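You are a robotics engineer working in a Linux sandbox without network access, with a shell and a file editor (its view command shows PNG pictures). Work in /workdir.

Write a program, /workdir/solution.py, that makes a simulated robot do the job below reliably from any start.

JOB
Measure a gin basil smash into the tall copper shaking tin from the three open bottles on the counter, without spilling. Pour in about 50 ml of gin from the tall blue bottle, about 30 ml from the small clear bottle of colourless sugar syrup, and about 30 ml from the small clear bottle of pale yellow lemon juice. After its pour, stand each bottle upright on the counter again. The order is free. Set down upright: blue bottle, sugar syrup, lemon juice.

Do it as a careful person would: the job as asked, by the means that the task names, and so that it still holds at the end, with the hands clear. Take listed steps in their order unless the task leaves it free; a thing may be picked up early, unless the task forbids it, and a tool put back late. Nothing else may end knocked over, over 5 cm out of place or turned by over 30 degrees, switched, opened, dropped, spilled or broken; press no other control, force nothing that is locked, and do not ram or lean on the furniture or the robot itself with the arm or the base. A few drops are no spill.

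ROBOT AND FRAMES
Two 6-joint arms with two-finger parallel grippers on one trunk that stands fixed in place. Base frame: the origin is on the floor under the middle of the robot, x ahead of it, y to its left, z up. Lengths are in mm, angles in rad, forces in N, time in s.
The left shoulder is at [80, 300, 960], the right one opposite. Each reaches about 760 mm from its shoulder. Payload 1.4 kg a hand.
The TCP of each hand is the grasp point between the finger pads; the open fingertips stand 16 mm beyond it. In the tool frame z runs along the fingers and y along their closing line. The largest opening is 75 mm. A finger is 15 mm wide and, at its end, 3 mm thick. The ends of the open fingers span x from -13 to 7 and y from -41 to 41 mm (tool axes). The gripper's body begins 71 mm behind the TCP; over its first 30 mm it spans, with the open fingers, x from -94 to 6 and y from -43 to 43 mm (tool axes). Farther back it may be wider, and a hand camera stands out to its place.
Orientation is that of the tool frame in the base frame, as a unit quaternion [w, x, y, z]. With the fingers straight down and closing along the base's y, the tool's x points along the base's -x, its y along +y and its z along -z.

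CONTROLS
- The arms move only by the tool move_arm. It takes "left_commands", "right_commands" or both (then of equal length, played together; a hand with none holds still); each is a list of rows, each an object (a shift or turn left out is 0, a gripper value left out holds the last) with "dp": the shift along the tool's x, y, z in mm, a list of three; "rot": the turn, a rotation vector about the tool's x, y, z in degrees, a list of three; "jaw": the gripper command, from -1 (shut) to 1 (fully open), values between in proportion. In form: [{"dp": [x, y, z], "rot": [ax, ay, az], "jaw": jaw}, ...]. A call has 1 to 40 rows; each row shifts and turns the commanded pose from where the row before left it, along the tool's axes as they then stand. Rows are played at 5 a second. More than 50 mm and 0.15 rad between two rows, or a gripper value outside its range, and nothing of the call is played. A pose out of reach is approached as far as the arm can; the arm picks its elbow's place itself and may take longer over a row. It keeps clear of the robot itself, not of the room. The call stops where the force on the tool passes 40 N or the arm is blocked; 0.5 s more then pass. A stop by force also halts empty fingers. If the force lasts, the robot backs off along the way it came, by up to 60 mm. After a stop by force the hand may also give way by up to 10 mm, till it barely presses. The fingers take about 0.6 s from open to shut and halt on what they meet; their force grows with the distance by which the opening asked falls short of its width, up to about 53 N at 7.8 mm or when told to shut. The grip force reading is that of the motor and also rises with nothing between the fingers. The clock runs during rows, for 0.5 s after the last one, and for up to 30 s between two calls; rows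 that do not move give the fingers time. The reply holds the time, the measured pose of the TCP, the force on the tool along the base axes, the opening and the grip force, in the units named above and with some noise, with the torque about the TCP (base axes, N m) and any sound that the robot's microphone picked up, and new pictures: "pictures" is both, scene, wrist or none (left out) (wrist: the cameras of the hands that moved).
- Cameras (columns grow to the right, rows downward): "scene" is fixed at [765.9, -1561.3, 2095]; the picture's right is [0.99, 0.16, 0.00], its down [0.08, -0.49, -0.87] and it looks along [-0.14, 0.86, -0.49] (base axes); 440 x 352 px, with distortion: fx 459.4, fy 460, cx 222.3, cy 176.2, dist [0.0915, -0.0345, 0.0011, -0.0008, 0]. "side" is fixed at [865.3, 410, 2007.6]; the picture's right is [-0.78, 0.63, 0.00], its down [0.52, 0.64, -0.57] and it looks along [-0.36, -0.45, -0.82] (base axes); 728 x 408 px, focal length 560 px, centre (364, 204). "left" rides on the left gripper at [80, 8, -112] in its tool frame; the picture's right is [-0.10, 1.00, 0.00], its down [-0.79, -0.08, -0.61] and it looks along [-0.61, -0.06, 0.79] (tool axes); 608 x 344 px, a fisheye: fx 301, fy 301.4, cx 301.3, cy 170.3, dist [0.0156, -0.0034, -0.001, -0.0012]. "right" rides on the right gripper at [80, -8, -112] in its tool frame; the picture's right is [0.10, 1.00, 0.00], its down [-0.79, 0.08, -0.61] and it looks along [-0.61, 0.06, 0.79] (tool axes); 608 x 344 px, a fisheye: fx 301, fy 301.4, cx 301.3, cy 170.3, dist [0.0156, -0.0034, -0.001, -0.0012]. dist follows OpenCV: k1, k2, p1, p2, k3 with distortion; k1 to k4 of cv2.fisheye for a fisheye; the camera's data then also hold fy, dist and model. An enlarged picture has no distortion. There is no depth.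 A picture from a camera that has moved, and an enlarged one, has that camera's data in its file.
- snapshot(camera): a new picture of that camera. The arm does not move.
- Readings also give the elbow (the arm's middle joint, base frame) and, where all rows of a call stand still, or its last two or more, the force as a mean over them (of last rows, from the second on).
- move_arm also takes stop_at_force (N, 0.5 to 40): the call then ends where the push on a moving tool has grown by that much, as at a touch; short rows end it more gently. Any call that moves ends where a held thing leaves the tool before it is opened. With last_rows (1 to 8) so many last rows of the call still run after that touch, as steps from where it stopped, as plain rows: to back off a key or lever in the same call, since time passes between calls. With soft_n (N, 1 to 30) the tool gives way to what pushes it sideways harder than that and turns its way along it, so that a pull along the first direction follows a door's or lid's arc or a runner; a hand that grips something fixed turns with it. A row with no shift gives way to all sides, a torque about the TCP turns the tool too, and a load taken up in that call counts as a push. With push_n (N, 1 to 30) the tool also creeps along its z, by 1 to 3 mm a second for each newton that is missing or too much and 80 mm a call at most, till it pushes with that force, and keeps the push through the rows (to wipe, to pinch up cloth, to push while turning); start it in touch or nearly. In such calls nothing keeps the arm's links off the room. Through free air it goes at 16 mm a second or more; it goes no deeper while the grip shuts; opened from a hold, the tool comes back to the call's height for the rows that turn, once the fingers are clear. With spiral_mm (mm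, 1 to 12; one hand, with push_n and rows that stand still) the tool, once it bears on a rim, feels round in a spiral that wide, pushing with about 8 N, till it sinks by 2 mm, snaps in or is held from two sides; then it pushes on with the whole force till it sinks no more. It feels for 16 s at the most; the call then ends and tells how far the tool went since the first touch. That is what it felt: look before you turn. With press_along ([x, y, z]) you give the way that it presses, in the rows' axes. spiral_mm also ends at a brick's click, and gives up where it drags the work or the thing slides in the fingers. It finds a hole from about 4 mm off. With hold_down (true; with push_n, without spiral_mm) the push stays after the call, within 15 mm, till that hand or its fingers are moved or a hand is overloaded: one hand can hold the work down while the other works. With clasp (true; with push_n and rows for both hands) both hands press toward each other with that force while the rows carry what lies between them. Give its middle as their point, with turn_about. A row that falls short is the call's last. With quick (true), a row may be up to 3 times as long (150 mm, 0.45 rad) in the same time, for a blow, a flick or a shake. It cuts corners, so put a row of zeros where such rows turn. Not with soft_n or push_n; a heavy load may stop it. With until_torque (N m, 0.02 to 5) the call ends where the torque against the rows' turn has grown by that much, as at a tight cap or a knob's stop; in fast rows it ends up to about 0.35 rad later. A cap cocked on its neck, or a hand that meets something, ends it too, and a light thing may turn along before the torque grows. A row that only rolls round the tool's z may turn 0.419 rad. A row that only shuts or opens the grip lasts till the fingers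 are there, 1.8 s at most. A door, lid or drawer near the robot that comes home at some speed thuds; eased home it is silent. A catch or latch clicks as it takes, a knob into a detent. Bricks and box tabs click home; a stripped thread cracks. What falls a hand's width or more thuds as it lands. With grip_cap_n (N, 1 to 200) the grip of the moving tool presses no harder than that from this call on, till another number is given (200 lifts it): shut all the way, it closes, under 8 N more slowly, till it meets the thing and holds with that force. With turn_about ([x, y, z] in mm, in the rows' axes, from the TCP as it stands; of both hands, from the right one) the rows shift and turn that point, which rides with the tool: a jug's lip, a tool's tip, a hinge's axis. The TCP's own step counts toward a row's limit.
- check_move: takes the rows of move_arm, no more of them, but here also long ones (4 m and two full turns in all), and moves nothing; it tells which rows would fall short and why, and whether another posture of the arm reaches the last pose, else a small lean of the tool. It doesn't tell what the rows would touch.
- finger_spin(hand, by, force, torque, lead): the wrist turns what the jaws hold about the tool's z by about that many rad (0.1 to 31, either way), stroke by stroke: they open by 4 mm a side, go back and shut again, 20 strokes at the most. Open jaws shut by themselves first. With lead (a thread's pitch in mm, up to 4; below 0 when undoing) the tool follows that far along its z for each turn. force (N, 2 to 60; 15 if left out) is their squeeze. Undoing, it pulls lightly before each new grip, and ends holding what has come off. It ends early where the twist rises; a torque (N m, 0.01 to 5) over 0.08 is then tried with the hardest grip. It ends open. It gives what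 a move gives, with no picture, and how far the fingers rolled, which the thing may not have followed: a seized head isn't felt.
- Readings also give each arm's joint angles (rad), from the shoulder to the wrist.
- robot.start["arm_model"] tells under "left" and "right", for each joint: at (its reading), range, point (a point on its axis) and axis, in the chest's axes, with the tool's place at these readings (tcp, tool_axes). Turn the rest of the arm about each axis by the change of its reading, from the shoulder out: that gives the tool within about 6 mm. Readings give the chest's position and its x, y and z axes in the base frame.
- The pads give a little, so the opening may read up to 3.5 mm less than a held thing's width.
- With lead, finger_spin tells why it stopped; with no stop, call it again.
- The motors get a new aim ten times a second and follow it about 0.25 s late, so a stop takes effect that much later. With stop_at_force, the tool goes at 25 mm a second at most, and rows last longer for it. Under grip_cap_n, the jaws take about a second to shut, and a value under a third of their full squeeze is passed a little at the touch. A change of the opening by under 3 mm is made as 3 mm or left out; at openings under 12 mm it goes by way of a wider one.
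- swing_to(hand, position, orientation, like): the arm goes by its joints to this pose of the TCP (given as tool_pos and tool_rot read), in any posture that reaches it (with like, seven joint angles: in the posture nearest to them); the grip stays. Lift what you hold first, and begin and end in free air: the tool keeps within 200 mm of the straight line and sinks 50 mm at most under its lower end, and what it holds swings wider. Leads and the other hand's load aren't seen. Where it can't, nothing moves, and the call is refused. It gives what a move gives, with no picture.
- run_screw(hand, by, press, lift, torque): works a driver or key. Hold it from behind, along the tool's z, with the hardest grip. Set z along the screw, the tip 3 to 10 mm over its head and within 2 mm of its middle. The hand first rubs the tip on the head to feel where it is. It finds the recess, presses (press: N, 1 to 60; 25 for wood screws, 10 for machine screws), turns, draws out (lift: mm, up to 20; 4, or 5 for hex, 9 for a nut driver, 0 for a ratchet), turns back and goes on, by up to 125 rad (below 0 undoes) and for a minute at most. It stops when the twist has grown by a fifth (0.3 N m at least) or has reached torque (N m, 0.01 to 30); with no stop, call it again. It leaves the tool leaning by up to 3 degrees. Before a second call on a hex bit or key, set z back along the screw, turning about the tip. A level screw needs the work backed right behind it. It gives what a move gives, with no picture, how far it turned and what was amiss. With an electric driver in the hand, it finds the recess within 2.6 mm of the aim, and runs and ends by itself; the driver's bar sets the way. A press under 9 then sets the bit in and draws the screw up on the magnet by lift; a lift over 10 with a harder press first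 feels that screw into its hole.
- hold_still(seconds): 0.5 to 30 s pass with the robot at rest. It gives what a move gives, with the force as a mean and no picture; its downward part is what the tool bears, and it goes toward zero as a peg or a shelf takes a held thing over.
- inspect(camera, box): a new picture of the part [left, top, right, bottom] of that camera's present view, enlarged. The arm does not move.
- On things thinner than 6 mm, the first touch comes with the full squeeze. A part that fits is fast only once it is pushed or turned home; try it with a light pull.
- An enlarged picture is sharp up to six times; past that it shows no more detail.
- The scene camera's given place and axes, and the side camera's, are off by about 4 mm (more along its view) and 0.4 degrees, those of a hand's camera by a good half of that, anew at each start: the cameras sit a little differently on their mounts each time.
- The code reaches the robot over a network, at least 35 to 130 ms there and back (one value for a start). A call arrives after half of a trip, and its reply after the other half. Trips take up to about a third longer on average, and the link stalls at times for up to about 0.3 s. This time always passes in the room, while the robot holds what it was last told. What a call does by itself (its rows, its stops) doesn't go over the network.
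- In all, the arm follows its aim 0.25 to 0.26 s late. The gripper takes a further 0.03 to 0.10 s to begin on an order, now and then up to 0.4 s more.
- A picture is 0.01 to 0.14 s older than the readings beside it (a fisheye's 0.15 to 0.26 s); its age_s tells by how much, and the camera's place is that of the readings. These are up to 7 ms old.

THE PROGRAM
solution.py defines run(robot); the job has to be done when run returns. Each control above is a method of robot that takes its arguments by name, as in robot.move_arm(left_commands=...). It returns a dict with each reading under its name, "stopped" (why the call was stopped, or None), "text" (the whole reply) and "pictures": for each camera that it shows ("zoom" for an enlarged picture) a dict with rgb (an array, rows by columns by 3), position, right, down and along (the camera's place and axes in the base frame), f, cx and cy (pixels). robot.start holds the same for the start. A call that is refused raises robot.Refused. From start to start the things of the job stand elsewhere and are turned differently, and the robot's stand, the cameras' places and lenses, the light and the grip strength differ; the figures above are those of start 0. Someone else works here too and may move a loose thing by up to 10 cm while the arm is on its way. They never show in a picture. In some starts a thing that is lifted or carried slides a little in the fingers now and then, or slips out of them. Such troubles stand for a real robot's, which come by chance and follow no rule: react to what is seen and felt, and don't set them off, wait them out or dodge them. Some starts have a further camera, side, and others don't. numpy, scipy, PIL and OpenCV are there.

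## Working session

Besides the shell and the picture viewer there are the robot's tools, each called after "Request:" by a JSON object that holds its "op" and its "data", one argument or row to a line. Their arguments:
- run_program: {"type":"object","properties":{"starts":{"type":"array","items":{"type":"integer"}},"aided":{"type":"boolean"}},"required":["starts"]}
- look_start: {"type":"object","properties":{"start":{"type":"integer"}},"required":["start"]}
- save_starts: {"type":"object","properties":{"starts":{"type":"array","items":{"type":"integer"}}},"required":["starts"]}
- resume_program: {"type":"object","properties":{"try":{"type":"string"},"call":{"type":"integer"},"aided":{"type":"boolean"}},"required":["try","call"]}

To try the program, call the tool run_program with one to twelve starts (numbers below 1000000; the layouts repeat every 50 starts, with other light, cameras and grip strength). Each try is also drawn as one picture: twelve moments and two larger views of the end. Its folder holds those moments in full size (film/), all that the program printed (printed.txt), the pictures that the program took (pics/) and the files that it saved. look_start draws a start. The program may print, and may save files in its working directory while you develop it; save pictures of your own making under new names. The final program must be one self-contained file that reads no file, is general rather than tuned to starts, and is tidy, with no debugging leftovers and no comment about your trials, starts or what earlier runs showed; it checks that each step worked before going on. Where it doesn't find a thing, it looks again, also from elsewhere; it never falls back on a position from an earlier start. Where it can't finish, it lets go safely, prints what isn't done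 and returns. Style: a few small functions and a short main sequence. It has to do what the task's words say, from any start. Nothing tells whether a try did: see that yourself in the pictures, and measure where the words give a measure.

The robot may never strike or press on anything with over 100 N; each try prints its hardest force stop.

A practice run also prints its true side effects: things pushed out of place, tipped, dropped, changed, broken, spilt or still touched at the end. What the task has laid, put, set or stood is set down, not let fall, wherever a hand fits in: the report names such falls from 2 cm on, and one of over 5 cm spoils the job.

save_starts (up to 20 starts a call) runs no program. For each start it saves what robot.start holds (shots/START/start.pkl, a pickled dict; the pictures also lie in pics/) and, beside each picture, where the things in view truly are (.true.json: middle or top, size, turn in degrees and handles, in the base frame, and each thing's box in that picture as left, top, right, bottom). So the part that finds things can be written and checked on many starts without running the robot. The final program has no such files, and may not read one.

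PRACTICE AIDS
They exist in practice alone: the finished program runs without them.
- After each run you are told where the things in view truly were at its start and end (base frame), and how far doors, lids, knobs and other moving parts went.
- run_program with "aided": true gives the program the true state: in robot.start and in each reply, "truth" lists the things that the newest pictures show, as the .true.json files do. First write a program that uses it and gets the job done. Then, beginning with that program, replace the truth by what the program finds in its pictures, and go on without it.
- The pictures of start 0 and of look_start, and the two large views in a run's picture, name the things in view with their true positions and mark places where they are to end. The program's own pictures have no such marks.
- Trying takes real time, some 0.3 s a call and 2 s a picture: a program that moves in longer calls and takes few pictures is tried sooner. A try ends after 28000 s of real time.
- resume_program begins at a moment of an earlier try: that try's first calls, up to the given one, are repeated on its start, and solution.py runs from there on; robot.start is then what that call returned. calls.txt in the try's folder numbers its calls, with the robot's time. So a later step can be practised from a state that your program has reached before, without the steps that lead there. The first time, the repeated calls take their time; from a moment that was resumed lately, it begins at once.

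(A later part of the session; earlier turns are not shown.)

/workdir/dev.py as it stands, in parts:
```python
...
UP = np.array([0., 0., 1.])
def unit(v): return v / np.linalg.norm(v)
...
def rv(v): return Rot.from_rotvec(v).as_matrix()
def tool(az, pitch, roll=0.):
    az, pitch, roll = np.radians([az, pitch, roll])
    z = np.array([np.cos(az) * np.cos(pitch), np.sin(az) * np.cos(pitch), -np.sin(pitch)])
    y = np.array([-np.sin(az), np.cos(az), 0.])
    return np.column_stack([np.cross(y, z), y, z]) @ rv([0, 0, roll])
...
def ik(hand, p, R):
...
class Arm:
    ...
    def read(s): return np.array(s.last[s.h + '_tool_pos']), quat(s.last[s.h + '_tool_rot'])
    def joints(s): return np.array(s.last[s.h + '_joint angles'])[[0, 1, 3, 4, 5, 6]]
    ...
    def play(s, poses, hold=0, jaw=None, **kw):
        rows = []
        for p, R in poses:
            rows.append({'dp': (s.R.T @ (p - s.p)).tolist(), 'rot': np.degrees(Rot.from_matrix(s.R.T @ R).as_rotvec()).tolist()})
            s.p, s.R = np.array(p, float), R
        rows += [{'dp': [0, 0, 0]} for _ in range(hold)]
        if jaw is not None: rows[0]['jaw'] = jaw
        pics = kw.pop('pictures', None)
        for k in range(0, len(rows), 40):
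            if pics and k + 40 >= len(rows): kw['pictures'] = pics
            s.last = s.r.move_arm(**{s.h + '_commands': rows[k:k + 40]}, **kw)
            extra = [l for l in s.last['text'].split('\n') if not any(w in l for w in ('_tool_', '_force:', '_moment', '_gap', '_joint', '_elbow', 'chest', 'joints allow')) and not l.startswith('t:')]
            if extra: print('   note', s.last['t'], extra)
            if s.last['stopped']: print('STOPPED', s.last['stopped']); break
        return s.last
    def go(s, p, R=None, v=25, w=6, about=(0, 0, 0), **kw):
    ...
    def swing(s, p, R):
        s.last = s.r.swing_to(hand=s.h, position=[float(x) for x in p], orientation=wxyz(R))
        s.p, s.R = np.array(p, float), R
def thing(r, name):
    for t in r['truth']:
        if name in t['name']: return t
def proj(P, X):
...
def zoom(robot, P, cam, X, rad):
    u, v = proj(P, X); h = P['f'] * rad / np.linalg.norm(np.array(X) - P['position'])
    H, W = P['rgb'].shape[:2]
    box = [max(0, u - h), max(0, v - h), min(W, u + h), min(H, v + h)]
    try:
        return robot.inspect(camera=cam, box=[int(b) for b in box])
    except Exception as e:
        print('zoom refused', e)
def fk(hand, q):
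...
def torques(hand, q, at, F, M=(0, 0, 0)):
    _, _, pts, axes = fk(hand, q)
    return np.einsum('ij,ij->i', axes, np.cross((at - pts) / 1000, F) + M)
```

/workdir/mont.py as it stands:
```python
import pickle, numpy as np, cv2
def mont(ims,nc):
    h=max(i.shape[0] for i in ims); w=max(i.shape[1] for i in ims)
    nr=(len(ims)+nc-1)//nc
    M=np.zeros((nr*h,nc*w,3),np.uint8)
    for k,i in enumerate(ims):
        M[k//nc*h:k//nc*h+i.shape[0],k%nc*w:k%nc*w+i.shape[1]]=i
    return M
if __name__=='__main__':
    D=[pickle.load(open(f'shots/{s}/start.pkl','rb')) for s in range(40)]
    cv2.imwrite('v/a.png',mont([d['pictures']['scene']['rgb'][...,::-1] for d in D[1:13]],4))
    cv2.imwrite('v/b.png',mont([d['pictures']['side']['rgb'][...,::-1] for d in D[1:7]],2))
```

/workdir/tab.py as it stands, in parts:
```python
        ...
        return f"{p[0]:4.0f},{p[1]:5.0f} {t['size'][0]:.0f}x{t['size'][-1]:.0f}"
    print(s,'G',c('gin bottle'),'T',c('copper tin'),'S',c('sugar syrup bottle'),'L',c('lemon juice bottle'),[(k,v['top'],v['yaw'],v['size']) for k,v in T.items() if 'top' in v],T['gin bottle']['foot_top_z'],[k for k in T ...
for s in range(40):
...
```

Request:
{"op": "resume_program", "data": {
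  "try": "006_start2",
  "call": 12,
  "aided": true
}}

```text
start 2: the program ran to its end; ended at 76 s after 28 calls; force stops 0; side effects: lemon juice is still touched; picture: runs/007_start2/film.png
truly, at the start (base frame, mm): gin bottle middle [478.0, -34.0, 1080.0], turned 3.0 degrees; copper tin middle [686.0, 64.0, 1028.0], turned -178.0 degrees; mixing counter top [740.0, -500.0, 940.0], turned -90.0 degrees; sugar syrup bottle middle [510.0, -162.0, 1038.0], turned 52.0 degrees; lemon juice bottle middle [546.0, 211.0, 1038.0], turned 58.0 degrees; lemon juicer middle [740.0, 380.0, 973.0], turned -90.0 degrees
truly, at the end (base frame, mm): gin bottle middle [478.0, -34.0, 1080.0], turned 3.0 degrees; copper tin middle [686.0, 64.0, 1028.0], turned -178.0 degrees; mixing counter top [740.0, -500.0, 940.0], turned -90.0 degrees; sugar syrup bottle middle [510.0, -162.0, 1038.0], turned 52.0 degrees; lemon juice bottle middle [540.0, 215.0, 1187.0], turned 58.0 degrees; lemon juicer middle [740.0, 380.0, 973.0], turned -90.0 degrees; mixing glass middle [840.0, 25.0, 1014.0], turned -90.0 degrees; lemon half middle [870.0, 335.0, 960.0], turned -90.0 degrees
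an force: [0.12, 0.28, 0.05]']
roll 56.5 [ 546.4  214.7 1170.1] gap 53.6 dq [ 0.21  0.88  0.85  5.21  0.44 -0.82] tau [ 0.37  1.03  0.85  0.38 -0.08 -0.02] ([539.0, 209.0, 1191.0], 20, 50.0) inhand [-19.55  -0.52 -11.9 ]
   note 58.8 ['left_mean force: [2.02, -0.25, -2.15]', 'right_mean force: [-0.23, 0.02, -0.07]']
roll 58.8 [ 549.4  214.4 1167.5] gap 53.6 dq [ 0.28  1.35  0.75  4.98  0.58 -1.01] tau [ 0.08  1.43  0.88  0.25  0.04 -0.09] ([540.0, 203.0, 1186.0], 39, 38.0) inhand [-20.32  -0.04 -12.14]
   note 60.8 ['left_mean force: [3.31, -0.86, -1.79]', 'right_mean force: [0.1, -0.05, -0.19]']
roll 60.8 [ 551.3  212.5 1162.6] gap 53.6 dq [ 0.14  1.79  0.75  5.2   0.66 -1.42] tau [-0.12  1.47  0.55 -0.    0.2  -0.12] ([539.0, 196.0, 1177.0], 58, 20.0) inhand [-21.56   0.06 -12.89]
   note 62.8 ['left_mean force: [-3.44, 0.67, -8.11]', 'right_mean force: [-0.21, -0.08, 0.09]']
roll 62.8 [ 548.3  210.9 1164.2] gap 53.6 dq [-0.33  1.17  1.73  4.23  0.1  -0.62] tau [ 0.04  3.04  3.9   2.03 -0.02 -0.26] ([538.0, 197.0, 1182.0], 40, 38.0) inhand [-21.41  -2.38 -12.34]
   note 65.9 ['left_mean force: [-2.21, 0.01, -5.58]', 'right_mean force: [0.03, 0.03, 0.19]']
roll 65.9 [ 545.8  213.2 1168.2] gap 53.6 dq [-0.24  0.7   1.61  4.54 -0.18  0.24] tau [-0.23  2.1   2.62  1.37  0.1  -0.  ] ([539.0, 211.0, 1190.0], 2, 56.0) inhand [-19.16  -3.31 -12.17]
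   note 68.5 ['left_mean force: [2.6, -0.59, -0.82]', 'right_mean force: [0.29, -0.04, 0.05]']
roll 68.5 [ 547.5  213.5 1168.6] gap 53.6 dq [-0.26  1.09  0.85  5.12 -0.41  0.76] tau [-0.07  1.02  0.31 -0.02 -0.03 -0.01] ([542.0, 221.0, 1187.0], 27, 63.0) inhand [-16.82  -2.21 -11.71]
   note 71.1 ['left_mean force: [2.91, -0.96, -1.83]', 'right_mean force: [-0.08, 0.13, 0.47]']
roll 71.1 [ 551.5  214.2 1163.5] gap 53.6 dq [-0.25  1.84  0.35  5.71 -0.78  1.34] tau [-0.23  1.5   0.7   0.14 -0.06  0.07] ([546.0, 228.0, 1174.0], 55, 66.0) inhand [-14.79  -0.19 -10.58]
   note 73.8 ['left_mean force: [-4.29, 0.82, -7.65]', 'right_mean force: [0.07, 0.03, 0.19]']
roll 73.8 [ 547.6  216.2 1166.5] gap 53.4 dq [ 0.18  0.99  1.39  4.78 -0.08  0.54] tau [0.03 2.66 3.74 2.06 0.02 0.18] ([543.0, 224.0, 1182.0], 26, 65.0) inhand [-14.83  -0.63 -10.1 ]
   note 76.4 ['left_mean force: [-5.17, 1.77, -8.46]', 'right_mean force: [0.25, 0.32, -0.51]']
roll 76.4 [ 546.1  214.5 1168.4] gap 53.4 dq [ 0.07  0.8   1.36  4.81  0.2  -0.16] tau [ 0.35  2.86  4.2   2.42 -0.07  0.04] ([540.0, 215.0, 1187.0], 3, 58.0) inhand [-16.11  -0.69 -11.11]
```

```bash
cd /workdir; grep -v note runs/007_start2/printed.txt | head -18 | cut -c1-230; sed -i "s/if extra: print/extra = [l for l in extra if 'mean force' not in l]\n            if extra: print/" dev.py
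```

```text
swing 25.0 [ 475.8  226.3 1020.8] gap 75.0 dq [-0.1  -0.36 -0.78  0.77  0.05 -0.29] tau [-0.48 -0.91 -1.63 -0.79  0.18 -0.1 ] ([544.0, 212.0, 1038.0], 0, 56.0) inhand [-36.4   -1.88  61.83]
near 27.7 [ 548.8  213.7 1013.4] gap 75.0 dq [ 0.   -0.46  0.48  0.43  0.08 -0.25] tau [-0.19  0.24  1.73  0.93  0.05 -0.05] ([544.0, 212.0, 1038.0], 0, 56.0) inhand [-22.13  -2.65 -11.59]
grip 29.7 [ 550.1  212.6 1015.8] gap 53.8 dq [-0.07 -0.39  0.2   0.23  0.15 -0.22] tau [-0.16 -0.38  0.56  0.34  0.07 -0.1 ] ([544.0, 211.0, 1039.0], 1, 56.0) inhand [-20.5   -2.78 -12.25]
lift 31.1 [ 549.   212.9 1016.9] gap 53.8 dq [-0.01  1.12  0.66  0.91  0.31 -0.26] tau [-0.14  2.27  1.83  0.78  0.05 -0.09] ([543.0, 211.0, 1039.0], 1, 56.0) inhand [-19.45  -3.1  -11.83]
lift 32.6 [ 545.   213.5 1017.9] gap 53.6 dq [-0.11  1.93  1.27  2.84  0.04 -0.2 ] tau [-0.09  2.8   2.04  0.84  0.04 -0.01] ([540.0, 212.0, 1039.0], 2, 56.0) inhand [-18.61  -2.47 -10.95]
lift 34.0 [ 542.2  214.7 1027.7] gap 53.6 dq [-0.07  1.93  1.84  4.2  -0.02 -0.05] tau [ 0.18  3.43  3.1   1.45 -0.07 -0.03] ([536.0, 214.0, 1049.0], 2, 57.0) inhand [-18.52  -1.84 -12.09]
lift 35.4 [ 544.   214.5 1048.1] gap 53.6 dq [-0.    1.91  2.09  3.54  0.11 -0.07] tau [ 0.15  3.34  3.22  1.46 -0.07 -0.02] ([538.0, 213.0, 1069.0], 2, 57.0) inhand [-18.32  -2.62 -11.51]
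lift 36.9 [ 544.6  214.7 1069. ] gap 53.6 dq [-0.01  1.7   2.07  3.8   0.02 -0.  ] tau [-0.14  3.44  3.36  1.51  0.02 -0.06] ([539.0, 213.0, 1090.0], 2, 56.0) inhand [-18.55  -2.7  -11.14]
lift 38.3 [ 546.   213.6 1089.1] gap 53.6 dq [-0.09  1.8   1.79  4.12  0.03 -0.11] tau [ 0.09  3.44  3.36  1.49 -0.02 -0.04] ([540.0, 213.0, 1110.0], 2, 56.0) inhand [-18.25  -1.74 -11.72]
lift 39.8 [ 546.9  214.1 1107.2] gap 53.6 dq [-0.04  1.78  2.09  4.01 -0.   -0.04] tau [ 0.22  3.47  3.54  1.62 -0.07 -0.03] ([541.0, 213.0, 1128.0], 2, 56.0) inhand [-18.17  -2.18 -11.56]
lift 41.3 [ 547.4  214.  1133. ] gap 53.6 dq [-0.07  1.33  1.87  3.94 -0.12 -0.08] tau [-0.15  2.83  3.43  1.71  0.05 -0.08] ([541.0, 213.0, 1154.0], 1, 57.0) inhand [-18.36  -2.16 -11.88]
mv 43.5 [ 546.5  213.1 1201. ] gap 53.6 dq [-0.13  0.46  1.67  4.27  0.05 -0.08] tau [ 0.04  2.64  3.96  2.39 -0.   -0.02] ([540.0, 213.0, 1223.0], 2, 57.0) inhand [-19.41  -1.34 -12.16]
mv 45.1 [ 549.6  212.7 1160.7] gap 53.6 dq [-0.1   2.03  0.76  5.43  0.11 -0.05] tau [ 0.15  1.01 -0.77 -0.92 -0.03  0.01] ([544.0, 212.0, 1182.0], 2, 56.0) inhand [-18.65  -1.77 -11.61]
mv 47.8 [ 625.9  212.6 1166.2] gap 53.6 dq [-0.21  0.43  2.4   3.87 -0.18 -0.26] tau [-0.37  3.15  4.19  2.6   0.11 -0.1 ] ([620.0, 210.0, 1187.0], 1, 57.0) inhand [-18.46  -3.78 -10.92]
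mv 49.8 [ 630.2  262.3 1166.7] gap 53.6 dq [-0.27  1.5   0.86  4.34 -0.55 -0.26] tau [-0.15  1.84  1.37  0.55 -0.02 -0.01] ([625.0, 260.0, 1188.0], 1, 57.0) inhand [-19.08  -3.59 -10.44]
mv 52.5 [ 549.7  263.9 1164.8] gap 53.6 dq [ 0.05  1.95  0.3   5.6   0.01 -0.17] tau [ 0.16  0.95 -0.77 -0.9  -0.14  0.02] ([544.0, 264.0, 1186.0], 1, 57.0) inhand [-18.55  -1.41 -11.66]
mv 54.5 [ 544.5  215.6 1164.5] gap 53.6 dq [0.15 0.76 1.54 5.54 0.29 0.37] tau [ 0.52  2.36  3.8   2.33 -0.14  0.1 ] ([539.0, 216.0, 1186.0], 2, 56.0) inhand [-18.89  -0.54 -11.64]
roll 56.5 [ 546.4  214.7 1170.1] gap 53.6 dq [ 0.21  0.88  0.85  5.21  0.44 -0.82] tau [ 0.37  1.03  0.85  0.38 -0.08 -0.02] ([539.0, 209.0, 1191.0], 20, 50.0) inhand [-19.55  -0.52 -11.9 ]
```

```bash
cd /workdir; cat >> dev.py <<'E'
COMP = 1 / np.array([80, 80, 70, 10, 10, 10.])
class Arm2(Arm):
    """p, R: commanded;  dp, dR: desired"""
    def __init__(s, *a):
        super().__init__(*a); s.m = 0; s.com = np.zeros(3); s.trim = np.zeros(6); s.dp, s.dR = s.p, s.R
    def comp(s, p, R, m=None):
        m = s.m if m is None else m
        q = ik(s.h, p, R)
        return fk(s.h, q - COMP * torques(s.h, q, p + R @ s.com, [0, 0, -9.81 * m]) + s.trim)[:2]
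    def swing2(s, p, R):
        s.dp, s.dR = np.array(p, float), R
        s.swing(*s.comp(s.dp, R))
    def to(s, p, R=None, v=20, w=4, about=(0, 0, 0), m=None, n=1, **kw):
        R = s.dR if R is None else R
        m = s.m if m is None else m
        about = np.array(about, float)
        a = Rot.from_matrix(s.dR.T @ R).as_rotvec()
        p0, p1 = s.dp + s.dR @ about, np.array(p) + R @ about
        n = int(max(n, np.ceil(np.linalg.norm(p1 - p0) / v), np.ceil(np.degrees(np.linalg.norm(a)) / w)))
        poses = []
        for k in range(1, n + 1):
            Rk = s.dR @ rv(a * k / n)
            poses.append(s.comp(p0 + (p1 - p0) * k / n - Rk @ about, Rk, s.m + (m - s.m) * k / n))
        s.dp, s.dR, s.m = np.array(p, float), R, m
        return s.play(poses, **kw)
    def derr(s):
        p, R = s.read()
        return p - s.dp, np.degrees(ik(s.h, p, R) - ik(s.h, s.dp, s.dR))
E
cat > solution.py <<'E'
import sys; sys.path.insert(0, '/workdir')
from dev import *
PH = 17
def run(robot):
    s = robot.start
    h = 'left'
    A = Arm2(robot, h)
    S0 = pickle.load(open('/workdir/shots/2/start.pkl', 'rb'))
    b = np.array([-np.cos(np.radians(PH)), 0, -np.sin(np.radians(PH))])
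    def rep(t):
        o = thing(A.last, 'lemon juice bottle')
        p, R = A.read()
        print(t, A.last['t'], *A.derr(), 'gap', A.last[h + '_finger_gap'], 'tiltread %.2f' % np.degrees(np.arccos((R @ b)[2])), o and (o['centre'], o['tilt'], o['yaw'], o['foot_top_z']), [k for k in o if k not in ('name', 'centre', 'size', 'yaw', 'tilt', 'foot_top_z')] if o else '')
    A.m = 0.33; A.com = np.array([0, 0, -7.])
    A.swing2(*A.read()); rep('sw')
    tin = np.array([686, 64, 1175.])
    lip = np.array([-18.5, -2, -11.5]) + b * 98
    az = -10
    R = tool(az, PH, 90)
    p = tin - R @ (lip + b * 8)
    ax = p + R @ [-44, 0, 0]
    def pose(roll):
        R = tool(az, PH, roll); return ax - R @ [-44, 0, 0], R
    A.to(*pose(0), v=10, pictures='both'); rep('up')
    robot.inspect(camera=h, box=[180, 0, 420, 240])
    for roll in (70, 80, 83, 86, 88, 90, 92, 94, 96):
        A.to(*pose(roll), about=[-44, 0, 0], w=3, hold=3); rep(f'roll {roll}')
        if roll > 70:
            r = zoom(robot, S0['pictures']['side'], 'side', tin + [0, 40, -30], 110)
            A.play([], hold=10); rep(' hold')
    A.last = robot.snapshot(camera=h)
    A.to(*pose(0), about=[-44, 0, 0], w=3, hold=3, pictures='both'); rep('back')
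    robot.inspect(camera=h, box=[180, 0, 420, 240])
E
```

```text
(no output)
```

Request:
{"op": "resume_program", "data": {
  "try": "007_start2",
  "call": 40,
  "aided": true
}}

```text
start 2: the program crashed; ended at 77 s after 1 calls; force stops 0; side effects: lemon juice is still touched; picture: runs/008_start2/film.png
truly, at the start (base frame, mm): gin bottle middle [478.0, -34.0, 1080.0], turned 3.0 degrees; copper tin middle [686.0, 64.0, 1028.0], turned -178.0 degrees; mixing counter top [740.0, -500.0, 940.0], turned -90.0 degrees; sugar syrup bottle middle [510.0, -162.0, 1038.0], turned 52.0 degrees; lemon juice bottle middle [546.0, 211.0, 1038.0], turned 58.0 degrees; lemon juicer middle [740.0, 380.0, 973.0], turned -90.0 degrees
truly, at the end (base frame, mm): gin bottle middle [478.0, -34.0, 1080.0], turned 3.0 degrees; copper tin middle [686.0, 64.0, 1028.0], turned -178.0 degrees; mixing counter top [740.0, -500.0, 940.0], turned -90.0 degrees; sugar syrup bottle middle [510.0, -162.0, 1038.0], turned 52.0 degrees; lemon juice bottle middle [539.0, 216.0, 1170.0], turned 58.0 degrees; lemon juicer middle [740.0, 380.0, 973.0], turned -90.0 degrees; mixing glass middle [840.0, 25.0, 1014.0], turned -90.0 degrees; lemon half middle [870.0, 335.0, 960.0], turned -90.0 degrees
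sw 77.2 [-0.5  0.3 -0.9] [-0.03  0.03 -0.11  0.4  -0.19 -0.06] gap 53.4 tiltread 0.51 ([539.0, 216.0, 1170.0], 6, 58.0, [1068.0, 1272.0]) []
Traceback (most recent call last):
  File "solution.py", line 24, in run
    A.to(*pose(0), v=10, pictures='both'); rep('up')
    ~~~~^^^^^^^^^^^^^^^^^^^^^^^^^^^^^^^^^
  File "/workdir/dev.py", line 139, in to
    poses.append(s.comp(p0 + (p1 - p0) * k / n - Rk @ about, Rk, s.m + (m - s.m) * k / n))
                 ~~~~~~^^^^^^^^^^^^^^^^^^^^^^^^^^^^^^^^^^^^^^^^^^^^^^^^^^^^^^^^^^^^^^^^^^
  File "/workdir/dev.py", line 125, in comp
    return fk(s.h, q - COMP * torques(s.h, q, p + R @ s.com, [0, 0, -9.81 * m]) + s.trim)[:2]
                              ~~~~~~~^^^^^^^^^^^^^^^^^^^^^^^^^^^^^^^^^^^^^^^^^^
  File "/workdir/dev.py", line 115, in torques
    _, _, pts, axes = fk(hand, q)
                      ~~^^^^^^^^^
  File "/workdir/dev.py", line 103, in fk
    e = np.array([np.cos(q[0]), np.sin(q[0]), 0]); n = np.array([-e[1], e[0], 0])
                         ~^^^
TypeError: 'NoneType' object is not subscriptable
```

```bash
cd /workdir; cat > solution.py <<'E'
import sys; sys.path.insert(0, '/workdir')
from dev import *
PH = 17
def run(robot):
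    s = robot.start
    h = 'left'
    A = Arm2(robot, h)
    S0 = pickle.load(open('/workdir/shots/2/start.pkl', 'rb'))
    b = np.array([-np.cos(np.radians(PH)), 0, -np.sin(np.radians(PH))])
    def rep(t):
        o = thing(A.last, 'lemon juice bottle')
        p, R = A.read()
        print(t, A.last['t'], *A.derr(), 'gap', A.last[h + '_finger_gap'], 'tiltread %.2f' % np.degrees(np.arccos((R @ b)[2])), o and (o['centre'], o['tilt'], o['yaw'], o['foot_top_z']), [k for k in o if k not in ('name', 'centre', 'size', 'yaw', 'tilt', 'foot_top_z')] if o else '')
    A.m = 0.33; A.com = np.array([0, 0, -7.])
    A.swing2(*A.read()); rep('sw')
    tin = np.array([686, 64, 1180.])
    lip = np.array([-18.5, -2, -11.5]) + b * 98
    az = 10
    a = np.array([np.cos(np.radians(az)), np.sin(np.radians(az)), 0]); u = np.cross(a, UP)
    def pose(t):
        R = rv(a * np.radians(t)) @ tool(az, PH)
        k = max(0, 1 - t / 70)
        return tin - u * (10 + 150 * k) + UP * 60 * k - a * 40 * k - R @ lip, R
    for t in (0, 30, 50, 70, 90): print(t, pose(t)[0], np.degrees(ik(h, *pose(t))))
    A.to(*pose(0), v=10, pictures='both'); rep('up')
    robot.inspect(camera=h, box=[180, 0, 420, 240])
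    for roll in (30, 50, 70, 76, 79, 81, 83, 85, 87, 89):
        A.to(*pose(roll), about=lip, w=3, hold=3); rep(f'roll {roll}')
        if roll > 70:
            r = zoom(robot, S0['pictures']['side'], 'side', tin + [0, 40, -30], 110)
            A.play([], hold=10); rep(' hold')
    A.last = robot.snapshot(camera=h)
    for roll in (70, 50, 30, 0):
        A.to(*pose(roll), about=lip, w=3, hold=3); rep('back')
    robot.inspect(camera=h, box=[180, 0, 420, 240])
E
python3 -c "
from dev import *
PH=17;h='left'
b = np.array([-np.cos(np.radians(PH)), 0, -np.sin(np.radians(PH))])
tin = np.array([686, 64, 1180.])
lip = np.array([-18.5, -2, -11.5]) + b * 98
az = 10
a = np.array([np.cos(np.radians(az)), np.sin(np.radians(az)), 0]); u = np.cross(a, UP)
def pose(t):
    R = rv(a * np.radians(t)) @ tool(az, PH)
    k = max(0, 1 - t / 70)
    return tin - u * (10 + 150 * k) + UP * 60 * k - a * 40 * k - R @ lip, R
for t in (0, 30, 50, 70, 90): print(t, pose(t)[0], ik(h, *pose(t)))
"
```

```text
0 [ 623.98  217.56 1120.95] [-0.25  0.36  1.34  0.2   1.16 -0.13]
30 [ 641.74  215.59 1112.18] [-0.33  0.52  1.2   0.18  0.94  0.35]
50 [ 655.01  206.12 1122.15] [-0.39  0.64  1.06  0.14  0.8   0.71]
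70 [ 670.22  185.67 1141.16] [-0.44  0.79  0.86  0.07  0.69  1.11]
90 [ 669.09  192.06 1182.  ] [-0.43  0.78  0.89 -0.1   0.67  1.57]
```

Request:
{"op": "resume_program", "data": {
  "try": "007_start2",
  "call": 40,
  "aided": true
}}

```text
start 2: the program ran to its end; ended at 130 s after 33 calls; force stops 0; side effects: lemon juice is still touched; picture: runs/009_start2/film.png
truly, at the start (base frame, mm): gin bottle middle [478.0, -34.0, 1080.0], turned 3.0 degrees; copper tin middle [686.0, 64.0, 1028.0], turned -178.0 degrees; mixing counter top [740.0, -500.0, 940.0], turned -90.0 degrees; sugar syrup bottle middle [510.0, -162.0, 1038.0], turned 52.0 degrees; lemon juice bottle middle [546.0, 211.0, 1038.0], turned 58.0 degrees; lemon juicer middle [740.0, 380.0, 973.0], turned -90.0 degrees
truly, at the end (base frame, mm): gin bottle middle [478.0, -34.0, 1080.0], turned 3.0 degrees; copper tin middle [686.0, 64.0, 1028.0], turned -178.0 degrees; mixing counter top [740.0, -500.0, 940.0], turned -90.0 degrees; sugar syrup bottle middle [510.0, -162.0, 1038.0], turned 52.0 degrees; lemon juice bottle middle [616.0, 211.0, 1111.0], turned 78.0 degrees; lemon juice bottle cap middle [800.0, 200.0, 955.0], turned -90.0 degrees; lemon juicer middle [740.0, 380.0, 973.0], turned -90.0 degrees; mixing glass middle [840.0, 25.0, 1014.0], turned -90.0 degrees; lemon half middle [870.0, 335.0, 960.0], turned -90.0 degrees; tasting glass middle [940.0, 145.0, 970.0], turned -90.0 degrees; lemon half middle [890.0, 420.0, 960.0], turned -90.0 degrees; gin bottle cap middle [840.0, -100.0, 958.0], turned -90.0 degrees; sugar syrup bottle cap middle [780.0, -170.0, 958.0], turned -90.0 degrees
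  0.69  0.71 -1.4 ] gap 53.4 tiltread 74.75 ([655.0, 188.0, 1155.0], 77, 32.0, [1097.0, 1213.0]) []
roll 79 94.7 [ 0.99  0.41 -0.85] [ 0.13 -0.01 -0.   -0.02  0.37 -1.23] gap 53.4 tiltread 77.78 ([654.0, 190.0, 1160.0], 80, 26.0, [1106.0, 1214.0]) []
 hold 97.5 [ 1.19  0.41 -1.35] [ 0.14  0.06 -0.08  0.12  0.39 -1.2 ] gap 53.4 tiltread 77.88 ([654.0, 190.0, 1160.0], 80, 26.0, [1106.0, 1214.0]) []
roll 81 98.9 [ 0.91  0.27 -2.75] [ 0.12  0.13 -0.33  0.94  0.33 -1.77] gap 53.4 tiltread 79.70 ([654.0, 190.0, 1163.0], 82, 21.0, [1112.0, 1214.0]) []
 hold 101.7 [ 0.91  0.17 -2.75] [ 0.11  0.14 -0.36  0.95  0.32 -1.77] gap 53.4 tiltread 79.70 ([654.0, 190.0, 1163.0], 82, 21.0, [1112.0, 1214.0]) []
roll 83 103.1 [ 1.09 -0.03 -1.88] [ 0.09  0.16 -0.28  0.44  0.3  -1.32] gap 53.4 tiltread 81.91 ([654.0, 190.0, 1168.0], 84, 16.0, [1120.0, 1215.0]) []
 hold 105.9 [ 1.09 -0.13 -1.88] [ 0.08  0.17 -0.3   0.46  0.29 -1.32] gap 53.4 tiltread 81.91 ([654.0, 190.0, 1168.0], 84, 16.0, [1120.0, 1215.0]) []
roll 85 107.3 [ 0.96  0.21 -0.42] [ 0.08  0.2  -0.45  0.33  0.18 -0.86] gap 53.4 tiltread 84.21 ([654.0, 191.0, 1174.0], 86, 10.0, [1130.0, 1217.0]) []
 hold 110.1 [ 0.96  0.11 -0.52] [ 0.07  0.21 -0.45  0.31  0.17 -0.86] gap 53.4 tiltread 84.21 ([654.0, 191.0, 1173.0], 86, 10.0, [1130.0, 1217.0]) []
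roll 87 111.5 [ 1.3   0.09 -2.27] [ 0.11  0.16 -0.42  0.9   0.41 -1.57] gap 53.4 tiltread 85.86 ([654.0, 191.0, 1176.0], 88, 6.0, [1134.0, 1217.0]) []
 hold 114.3 [ 1.3   0.09 -2.27] [ 0.11  0.16 -0.42  0.9   0.41 -1.57] gap 53.4 tiltread 85.86 ([654.0, 191.0, 1176.0], 88, 6.0, [1134.0, 1217.0]) []
roll 89 115.8 [ 1.11  0.32 -1.22] [ 0.1   0.2  -0.39  0.37  0.21 -1.15] gap 53.4 tiltread 88.00 ([653.0, 191.0, 1181.0], 90, 1.0, [1143.0, 1219.0]) []
 hold 118.5 [ 1.11  0.32 -1.32] [ 0.1   0.2  -0.36  0.35  0.21 -1.15] gap 53.4 tiltread 88.00 ([653.0, 191.0, 1181.0], 90, 1.0, [1143.0, 1219.0]) []
back 121.3 [-0.52  2.23  0.94] [ 0.16 -0.28  0.38 -0.48 -0.21 -0.87] gap 53.4 tiltread 68.97 ([653.0, 187.0, 1144.0], 72, 45.0, [1078.0, 1209.0]) []
back 124.0 [ 4.29 -3.52 -6.95] [-0.17  1.29 -0.53 -0.79 -0.13 -0.33] gap 53.4 tiltread 49.69 ([644.0, 199.0, 1115.0], 53, 65.0, [1028.0, 1202.0]) []
back 126.6 [ 4.46 -3.29 -6.38] [-0.18  1.29 -0.64 -0.47 -0.07 -0.02] gap 53.4 tiltread 30.09 ([632.0, 209.0, 1104.0], 34, 74.0, [1005.0, 1204.0]) []
back 129.8 [ 3.92 -1.76 -6.15] [-0.12  1.26 -0.86  0.25 -0.07  0.35] gap 53.4 tiltread 0.85 ([616.0, 211.0, 1111.0], 11, 78.0, [1006.0, 1216.0]) []
```

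```bash
cd /workdir; grep -c note runs/009_start2/printed.txt; head -6 runs/009_start2/printed.txt| cut -c1-200; python3 -c "
from mont import *
import glob
R='runs/009_start2/pics/'
Z=sorted(glob.glob(R+'*zoom.png'))
L=sorted(glob.glob(R+'*left.png'))
print(Z,L)
cv2.imwrite('v/b.png',mont([cv2.resize(cv2.imread(f)[::-1,::-1],(408,408)) for f in (Z[0],Z[-1])]+[cv2.imread(L[-1])[:,100:508]]+[cv2.imread(f)[:,160:568] for f in Z[3:-1]],4))
"
```

```text
0
sw 77.2 [-0.5  0.3 -1. ] [-0.03 -0.01  0.02  0.24 -0.18 -0.05] gap 53.4 tiltread 0.49 ([536.0, 217.0, 1167.0], 9, 58.0, [1063.0, 1270.0]) []
0 [ 623.98  217.56 1120.95] [-14.4   20.57  76.79  11.2   66.73  -7.56]
30 [ 641.74  215.59 1112.18] [-19.12  29.58  68.61  10.14  53.62  20.  ]
50 [ 655.01  206.12 1122.15] [-22.07  36.65  60.71   7.85  45.77  40.52]
70 [ 670.22  185.67 1141.16] [-24.94  45.46  49.47   4.14  39.38  63.78]
90 [ 669.09  192.06 1182.  ] [-24.85  44.81  51.02  -5.84  38.15  90.  ]
['runs/009_start2/pics/059_zoom.png', 'runs/009_start2/pics/065_zoom.png', 'runs/009_start2/pics/069_zoom.png', 'runs/009_start2/pics/073_zoom.png', 'runs/009_start2/pics/076_zoom.png', 'runs/009_start2/pics/080_zoom.png', 'runs/009_start2/pics/084_zoom.png', 'runs/009_start2/pics/087_zoom.png', 'runs/009_start2/pics/096_zoom.png'] ['runs/009_start2/pics/058_left.png', 'runs/009_start2/pics/090_left.png']
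```

View /workdir/v/b.png

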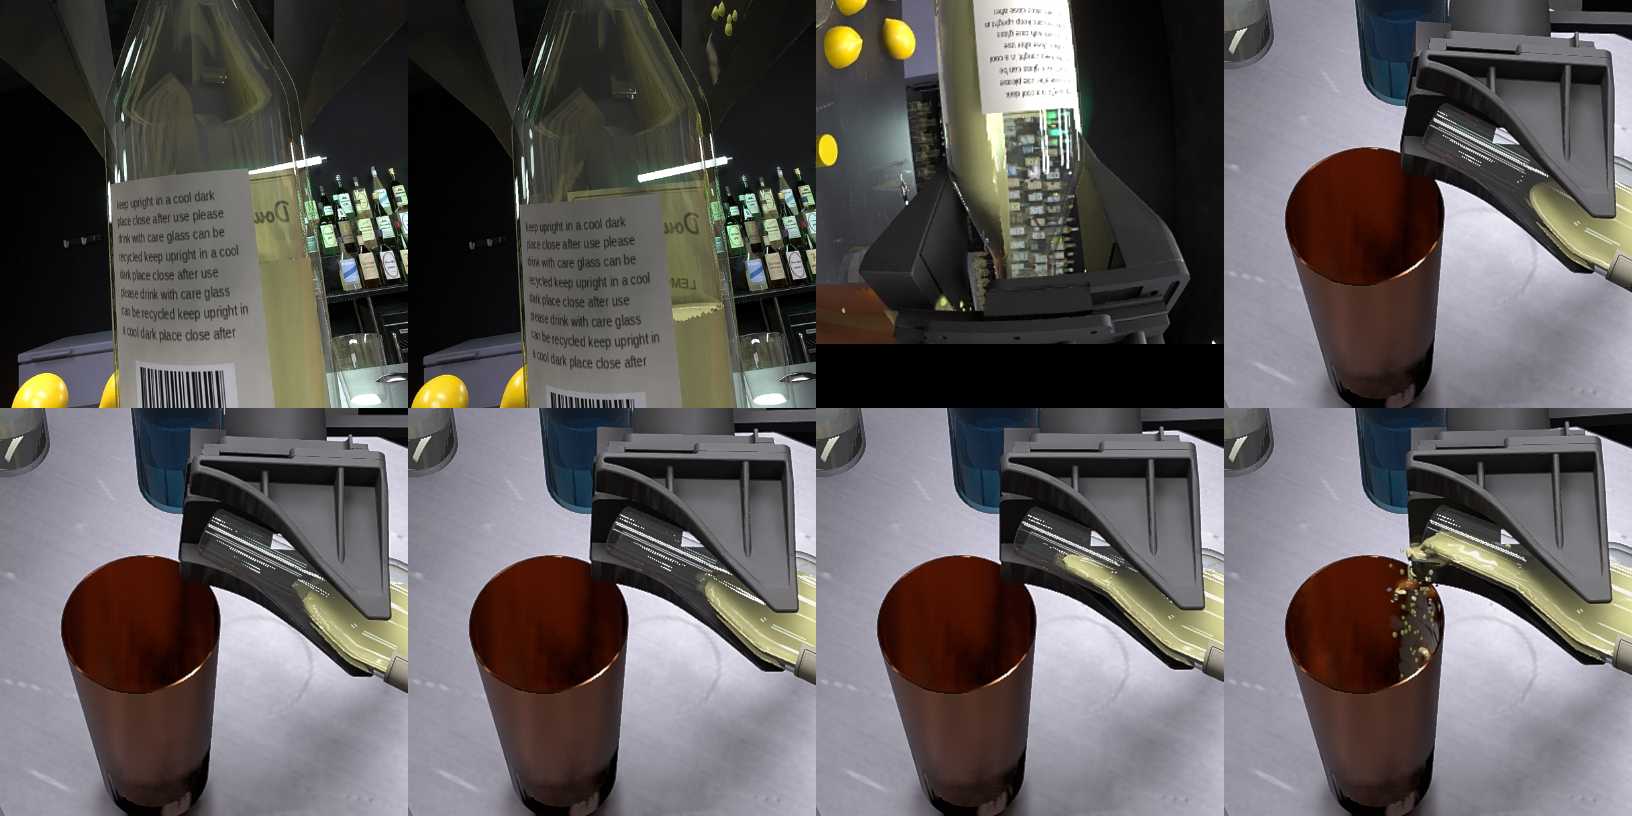

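```bash
cd /workdir; tail -2 runs/009_start2/calls.txt; cat > solution.py <<'E'
import sys; sys.path.insert(0, '/workdir')
from dev import *
PH = 17
def run(robot):
    s = robot.start
    h = 'left'
    A = Arm2(robot, h)
    A.m = 0.33; A.com = np.array([0, 0, -7.])
    A.swing2(*A.read())
    A.to([560, 300, 1130], tool(0, PH))
    q0 = ik(h, A.p, A.R)
    for name, dq, n in (('j4', [0, 0, 0, 3, 0, 0], 8), ('j4slow', [0, 0, 0, 2, 0, 0], 20), ('all', [0, 2, 2, 2, 0, 0], 10), ('j4fast', [0, 0, 0, 3, 0, 0], 2)):
        dq = np.radians(dq)
        out = []
        cur = 0
        for k in range(12):
            sg = 1 if k % 2 else -1
            A.play([fk(h, q0 + dq * x)[:2] for x in np.linspace(cur, sg, n + 1)[1:]]); cur = sg
            p, R = A.read()
            out.append([*np.degrees(A.joints() - q0 - sg * dq)[1:4], *np.degrees(ik(h, p, R) - q0 - sg * dq)[1:4], p[2] - A.p[2], A.last['left_contact_force'][2], A.last['left_moment'][1]])
        A.play([fk(h, q0 + dq * x)[:2] for x in np.linspace(cur, 0, 4)[1:]])
        out = np.array(out)
        print(name); print(out[2::2].mean(0), out[2::2].std(0)); print(out[3::2].mean(0), out[3::2].std(0)); print(out[:, 6])
E
```

```text
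72 129.8 s move_arm
73 130.0 s inspect
```

Request:
{"op": "resume_program", "data": {
  "try": "007_start2",
  "call": 40
}}

```text
start 2: the program ran to its end; ended at 211 s after 54 calls; force stops 0; side effects: lemon juice is still touched; picture: runs/010_start2/film.png
truly, at the start (base frame, mm): gin bottle middle [478.0, -34.0, 1080.0], turned 3.0 degrees; copper tin middle [686.0, 64.0, 1028.0], turned -178.0 degrees; mixing counter top [740.0, -500.0, 940.0], turned -90.0 degrees; sugar syrup bottle middle [510.0, -162.0, 1038.0], turned 52.0 degrees; lemon juice bottle middle [546.0, 211.0, 1038.0], turned 58.0 degrees; lemon juicer middle [740.0, 380.0, 973.0], turned -90.0 degrees
truly, at the end (base frame, mm): gin bottle middle [478.0, -34.0, 1080.0], turned 3.0 degrees; copper tin middle [686.0, 64.0, 1028.0], turned -178.0 degrees; mixing counter top [740.0, -500.0, 940.0], turned -90.0 degrees; sugar syrup bottle middle [510.0, -162.0, 1038.0], turned 52.0 degrees; lemon juice bottle middle [552.0, 299.0, 1125.0], turned 69.0 degrees; lemon juicer middle [740.0, 380.0, 973.0], turned -90.0 degrees; lemon juice bottle cap middle [800.0, 200.0, 955.0], turned -90.0 degrees; lemon half middle [870.0, 335.0, 960.0], turned -90.0 degrees; lemon half middle [890.0, 420.0, 960.0], turned -90.0 degrees; mixing glass middle [840.0, 25.0, 1014.0], turned -90.0 degrees; tasting glass middle [940.0, 145.0, 970.0], turned -90.0 degrees
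j4
[  1.23   0.58   5.95   1.18   0.61   5.97 -38.7   -4.98   0.09] [0.14 0.38 0.3  0.15 0.36 0.28 1.45 1.53 0.04]
[  1.26   0.51   4.26   1.26   0.48   4.35 -30.92  -4.28  -0.04] [0.18 0.35 0.22 0.18 0.38 0.27 0.7  1.63 0.04]
[-38.78 -32.62 -41.38 -32.02 -37.48 -31.32 -38.98 -30.42 -38.18 -30.82 -37.48 -30.02]
j4slow
[  1.68  -0.17   6.11   1.68  -0.16   6.13 -36.94  -3.88   0.08] [0.05 0.07 0.13 0.04 0.08 0.13 0.32 1.2  0.06]
[  1.66  -0.15   4.78   1.7   -0.2    4.82 -31.03  -3.12  -0.05] [0.06 0.03 0.38 0.05 0.08 0.4  1.65 1.45 0.01]
[-34.94 -33.23 -37.04 -30.13 -36.44 -33.73 -37.14 -29.43 -36.74 -32.13 -37.34 -29.73]
all
[  2.74   0.2    6.26   2.7    0.2    6.23 -49.37  -5.88   0.05] [0.09 0.11 0.17 0.1  0.17 0.22 0.62 1.7  0.07]
[  1.14  -0.59   4.72   1.12  -0.57   4.67 -22.07  -0.76  -0.03] [0.13 0.24 0.22 0.14 0.29 0.3  0.47 1.06 0.03]
[-48.31 -25.85 -49.41 -21.75 -48.41 -22.15 -49.91 -22.95 -49.01 -21.65 -50.11 -21.85]
j4fast
[  2.33  -0.12   6.16   2.3   -0.14   6.19 -42.86  -5.7    0.06] [0.   0.13 0.25 0.03 0.18 0.28 0.87 2.26 0.07]
[  2.33  -0.15   4.9    2.33  -0.23   4.97 -36.3   -5.    -0.04] [0.   0.09 0.28 0.04 0.12 0.3  1.07 1.82 0.08]
[-44.98 -38.22 -43.48 -37.52 -44.08 -34.92 -42.78 -37.02 -41.58 -36.92 -42.38 -35.12]
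```

```bash
cd /workdir; cat > solution.py <<'E'
import sys; sys.path.insert(0, '/workdir')
from dev import *
PH = 17
def run(robot):
    s = robot.start
    h = 'left'
    A = Arm2(robot, h)
    def rep(t):
        b = thing(A.last, 'lemon juice bottle')
        p, R = A.read()
        print(t, A.last['t'], p, 'gap', A.last[h + '_finger_gap'], b and (b['tilt'], b['yaw']), 'inhand', R.T @ (np.array(b['centre']) - p) if b else None)
    rep('0')
    for k in range(4):
        A.play([], hold=5); rep('still')
    for k in range(10):
        A.go(A.p + [0, 60 * (-1) ** k, 0], v=15); rep('mv')
    A.m = 0.33; A.com = np.array([0, 0, -7.])
    for k in range(3):
        A.swing2(*A.read()); rep('swing')
E
```

```text
(no output)
```

Request:
{"op": "resume_program", "data": {
  "try": "007_start2",
  "call": 40,
  "aided": true
}}

```text
start 2: the program ran to its end; ended at 100 s after 17 calls; force stops 0; side effects: lemon juice is still touched; picture: runs/011_start2/film.png
truly, at the start (base frame, mm): gin bottle middle [478.0, -34.0, 1080.0], turned 3.0 degrees; copper tin middle [686.0, 64.0, 1028.0], turned -178.0 degrees; mixing counter top [740.0, -500.0, 940.0], turned -90.0 degrees; sugar syrup bottle middle [510.0, -162.0, 1038.0], turned 52.0 degrees; lemon juice bottle middle [546.0, 211.0, 1038.0], turned 58.0 degrees; lemon juicer middle [740.0, 380.0, 973.0], turned -90.0 degrees
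truly, at the end (base frame, mm): gin bottle middle [478.0, -34.0, 1080.0], turned 3.0 degrees; copper tin middle [686.0, 64.0, 1028.0], turned -178.0 degrees; mixing counter top [740.0, -500.0, 940.0], turned -90.0 degrees; sugar syrup bottle middle [510.0, -162.0, 1038.0], turned 52.0 degrees; lemon juice bottle middle [538.0, 216.0, 1169.0], turned 58.0 degrees; lemon juicer middle [740.0, 380.0, 973.0], turned -90.0 degrees; lemon juice bottle cap middle [800.0, 200.0, 955.0], turned -90.0 degrees; mixing glass middle [840.0, 25.0, 1014.0], turned -90.0 degrees; lemon half middle [870.0, 335.0, 960.0], turned -90.0 degrees
0 76.4 [ 546.   214.9 1167.3] gap 53.4 (6, 58.0) inhand [-1.82 -0.04 -6.9 ]
still 78.0 [ 546.   214.8 1167.4] gap 53.4 (6, 58.0) inhand [-1.72  0.06 -6.89]
still 79.7 [ 546.1  214.8 1167.6] gap 53.4 (6, 58.0) inhand [-2.46  0.05 -7.21]
still 81.3 [ 546.1  214.7 1167.7] gap 53.4 (6, 58.0) inhand [-2.36  0.15 -7.2 ]
still 82.9 [ 546.1  214.6 1167.8] gap 53.4 (6, 58.0) inhand [-2.26  0.25 -7.19]
mv 84.4 [ 550.9  273.1 1167.4] gap 53.4 (5, 59.0) inhand [-1.81 -2.19 -6.4 ]
mv 85.8 [ 545.1  215.  1165.4] gap 53.4 (6, 58.0) inhand [-1.72 -1.14 -6.78]
mv 87.2 [ 550.3  273.9 1165. ] gap 53.4 (5, 59.0) inhand [-1.37 -1.87 -5.7 ]
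mv 88.7 [ 545.8  213.6 1168.6] gap 53.4 (6, 58.0) inhand [-1.63 -0.69 -6.5 ]
mv 90.1 [ 550.1  273.5 1165. ] gap 53.4 (5, 59.0) inhand [-1.42 -1.45 -5.58]
mv 91.5 [ 545.   214.9 1166. ] gap 53.4 (6, 58.0) inhand [-2.13 -1.02 -6.82]
mv 93.0 [ 550.4  272.4 1166.8] gap 53.4 (5, 59.0) inhand [-1.58 -2.39 -5.76]
mv 94.4 [ 545.   214.5 1166.6] gap 53.4 (6, 58.0) inhand [-2.49 -0.63 -7.  ]
mv 95.8 [ 550.3  271.7 1166.5] gap 53.4 (5, 59.0) inhand [-1.86 -1.69 -5.87]
mv 97.3 [ 544.8  215.  1166.5] gap 53.4 (6, 58.0) inhand [-1.66 -0.1  -6.64]
swing 98.1 [ 544.4  215.1 1165.3] gap 53.4 (6, 58.0) inhand [-1.66 -0.31 -7.25]
swing 98.9 [ 544.4  215.2 1165.1] gap 53.4 (6, 58.0) inhand [-1.85 -0.41 -7.3 ]
swing 99.8 [ 544.4  215.2 1165.1] gap 53.4 (6, 58.0) inhand [-1.85 -0.41 -7.3 ]
```

```bash
cd /workdir; cat > solution.py <<'E'
import sys; sys.path.insert(0, '/workdir')
from dev import *
def run(robot):
    s = robot.start
    h = 'left'
    A = Arm2(robot, h)
    S = s['pictures']['side']
    out = []
    A.swing2([330, 300, 1200], tool(0, 10))
    p = np.array([480, 300, 1380.])
    v = unit(S['position'] - p)
    az = np.degrees(np.arctan2(v[1], v[0])); el = np.degrees(np.arcsin(v[2]))
    print(az, el)
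    for name, R, jaw in (('front', tool(az, -el), 1), ('top', tool(az, 90 - el), 1), ('side', tool(az, 90 - el, 90), 1), ('front54', tool(az, -el), 0.45)):
        pp = p if 'front' in name else p - [60, 0, 130]
        try:
            A.swing2(pp, R)
        except Exception as e:
            print(name, e); continue
        A.play([], hold=4, jaw=jaw)
        pr, Rr = A.read()
        r = zoom(robot, S, 'side', pr + Rr @ [-20, 0, -110], 170)
        out.append((name, pr, Rr, r['pictures']['zoom'], A.last[h + '_finger_gap']))
    pickle.dump(out, open('log.pkl', 'wb'))
E
```

```text
(no output)
```

Request:
{"op": "run_program", "data": {
  "starts": [3]
}}

```text
start 3: the program crashed; ended at 0 s after 1 calls; force stops 0; side effects: none; picture: runs/012_start3/film.png
truly, at the start (base frame, mm): gin bottle middle [416.0, -59.0, 1080.0], turned 152.0 degrees; copper tin middle [579.0, 87.0, 1028.0], turned 3.0 degrees; sugar syrup bottle middle [590.0, -219.0, 1038.0], turned -103.0 degrees; lemon juice bottle middle [526.0, 282.0, 1038.0], turned -22.0 degrees; lemon juicer middle [690.0, 380.0, 973.0], turned -90.0 degrees; double rocks glass middle [650.0, -410.0, 1014.0], turned -90.0 degrees; spring strainer middle [450.0, -852.0, 950.0], turned -90.0 degrees
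truly, at the end (base frame, mm): gin bottle middle [416.0, -59.0, 1080.0], turned 152.0 degrees; copper tin middle [579.0, 87.0, 1028.0], turned 3.0 degrees; sugar syrup bottle middle [590.0, -219.0, 1038.0], turned -103.0 degrees; lemon juice bottle middle [526.0, 282.0, 1038.0], turned -22.0 degrees; lemon juicer middle [690.0, 380.0, 973.0], turned -90.0 degrees; double rocks glass middle [650.0, -410.0, 1014.0], turned -90.0 degrees; spring strainer middle [450.0, -852.0, 950.0], turned -90.0 degrees
Traceback (most recent call last):
  File "solution.py", line 9, in run
    A.swing2([330, 300, 1200], tool(0, 10))
    ~~~~~~~~^^^^^^^^^^^^^^^^^^^^^^^^^^^^^^^
  File "/workdir/dev.py", line 128, in swing2
    s.swing(*s.comp(s.dp, R))
    ~~~~~~~^^^^^^^^^^^^^^^^^^
  File "/workdir/dev.py", line 75, in swing
    s.last = s.r.swing_to(hand=s.h, position=[float(x) for x in p], orientation=wxyz(R))
             ~~~~~~~~~~~~^^^^^^^^^^^^^^^^^^^^^^^^^^^^^^^^^^^^^^^^^^^^^^^^^^^^^^^^^^^^^^^
Refused: it found no way there; nothing moved
```

```bash
cd /workdir; cat > grid.py <<'E'
from dev import *
from mont import mont
import glob
out=pickle.load(open(sorted(glob.glob('runs/*/log.pkl'))[-1],'rb'))
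ims=[]
for name,p,R,Z,gap in out:
    S=2
    if 'front' in name: a,b,o=np.array([0,1,0]),np.array([1,0,0]),np.array([0,0,-75]); ra,rb=(-110,110),(-130,130)
    elif name=='top': a,b,o=np.array([0,1,0]),np.array([0,0,1]),np.array([-60,0,0]); ra,rb=(-110,110),(-270,40)
    else: a,b,o=np.array([1,0,0]),np.array([0,0,1]),np.array([0,20,0]); ra,rb=(-140,130),(-270,40)
    U,V=np.meshgrid(np.arange(*ra,1/S),np.arange(*rb,1/S))
    X=p+(o+U[...,None]*a+V[...,None]*b)@R.T
    uv=proj(Z,X).astype(np.float32)
    im=cv2.remap(np.clip(Z['rgb'][...,::-1]*1.7,0,255).astype(np.uint8),uv[...,0],uv[...,1],cv2.INTER_LINEAR)
    for u in range(-300,300,20):
        x=(u-ra[0])*S;y=(u-rb[0])*S
        ov=im.copy();cv2.line(ov,(x,0),(x,999),(0,255,255),1);cv2.line(ov,(0,y),(999,y),(0,255,255),1);im=cv2.addWeighted(ov,.3,im,.7,0)
        if u%40==0: cv2.putText(im,str(u),(x,10),0,.35,(0,255,0));cv2.putText(im,str(u),(0,y),0,.35,(0,255,0))
    ims.append(im);print(name,gap)
cv2.imwrite('v/a.png',mont(ims,4))
E
python3 grid.py
```

```text
Traceback (most recent call last):
  File "/workdir/grid.py", line 6, in <module>
    for name,p,R,Z,gap in out:
        ^^^^^^^^^^^^^^
ValueError: too many values to unpack (expected 5)
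```

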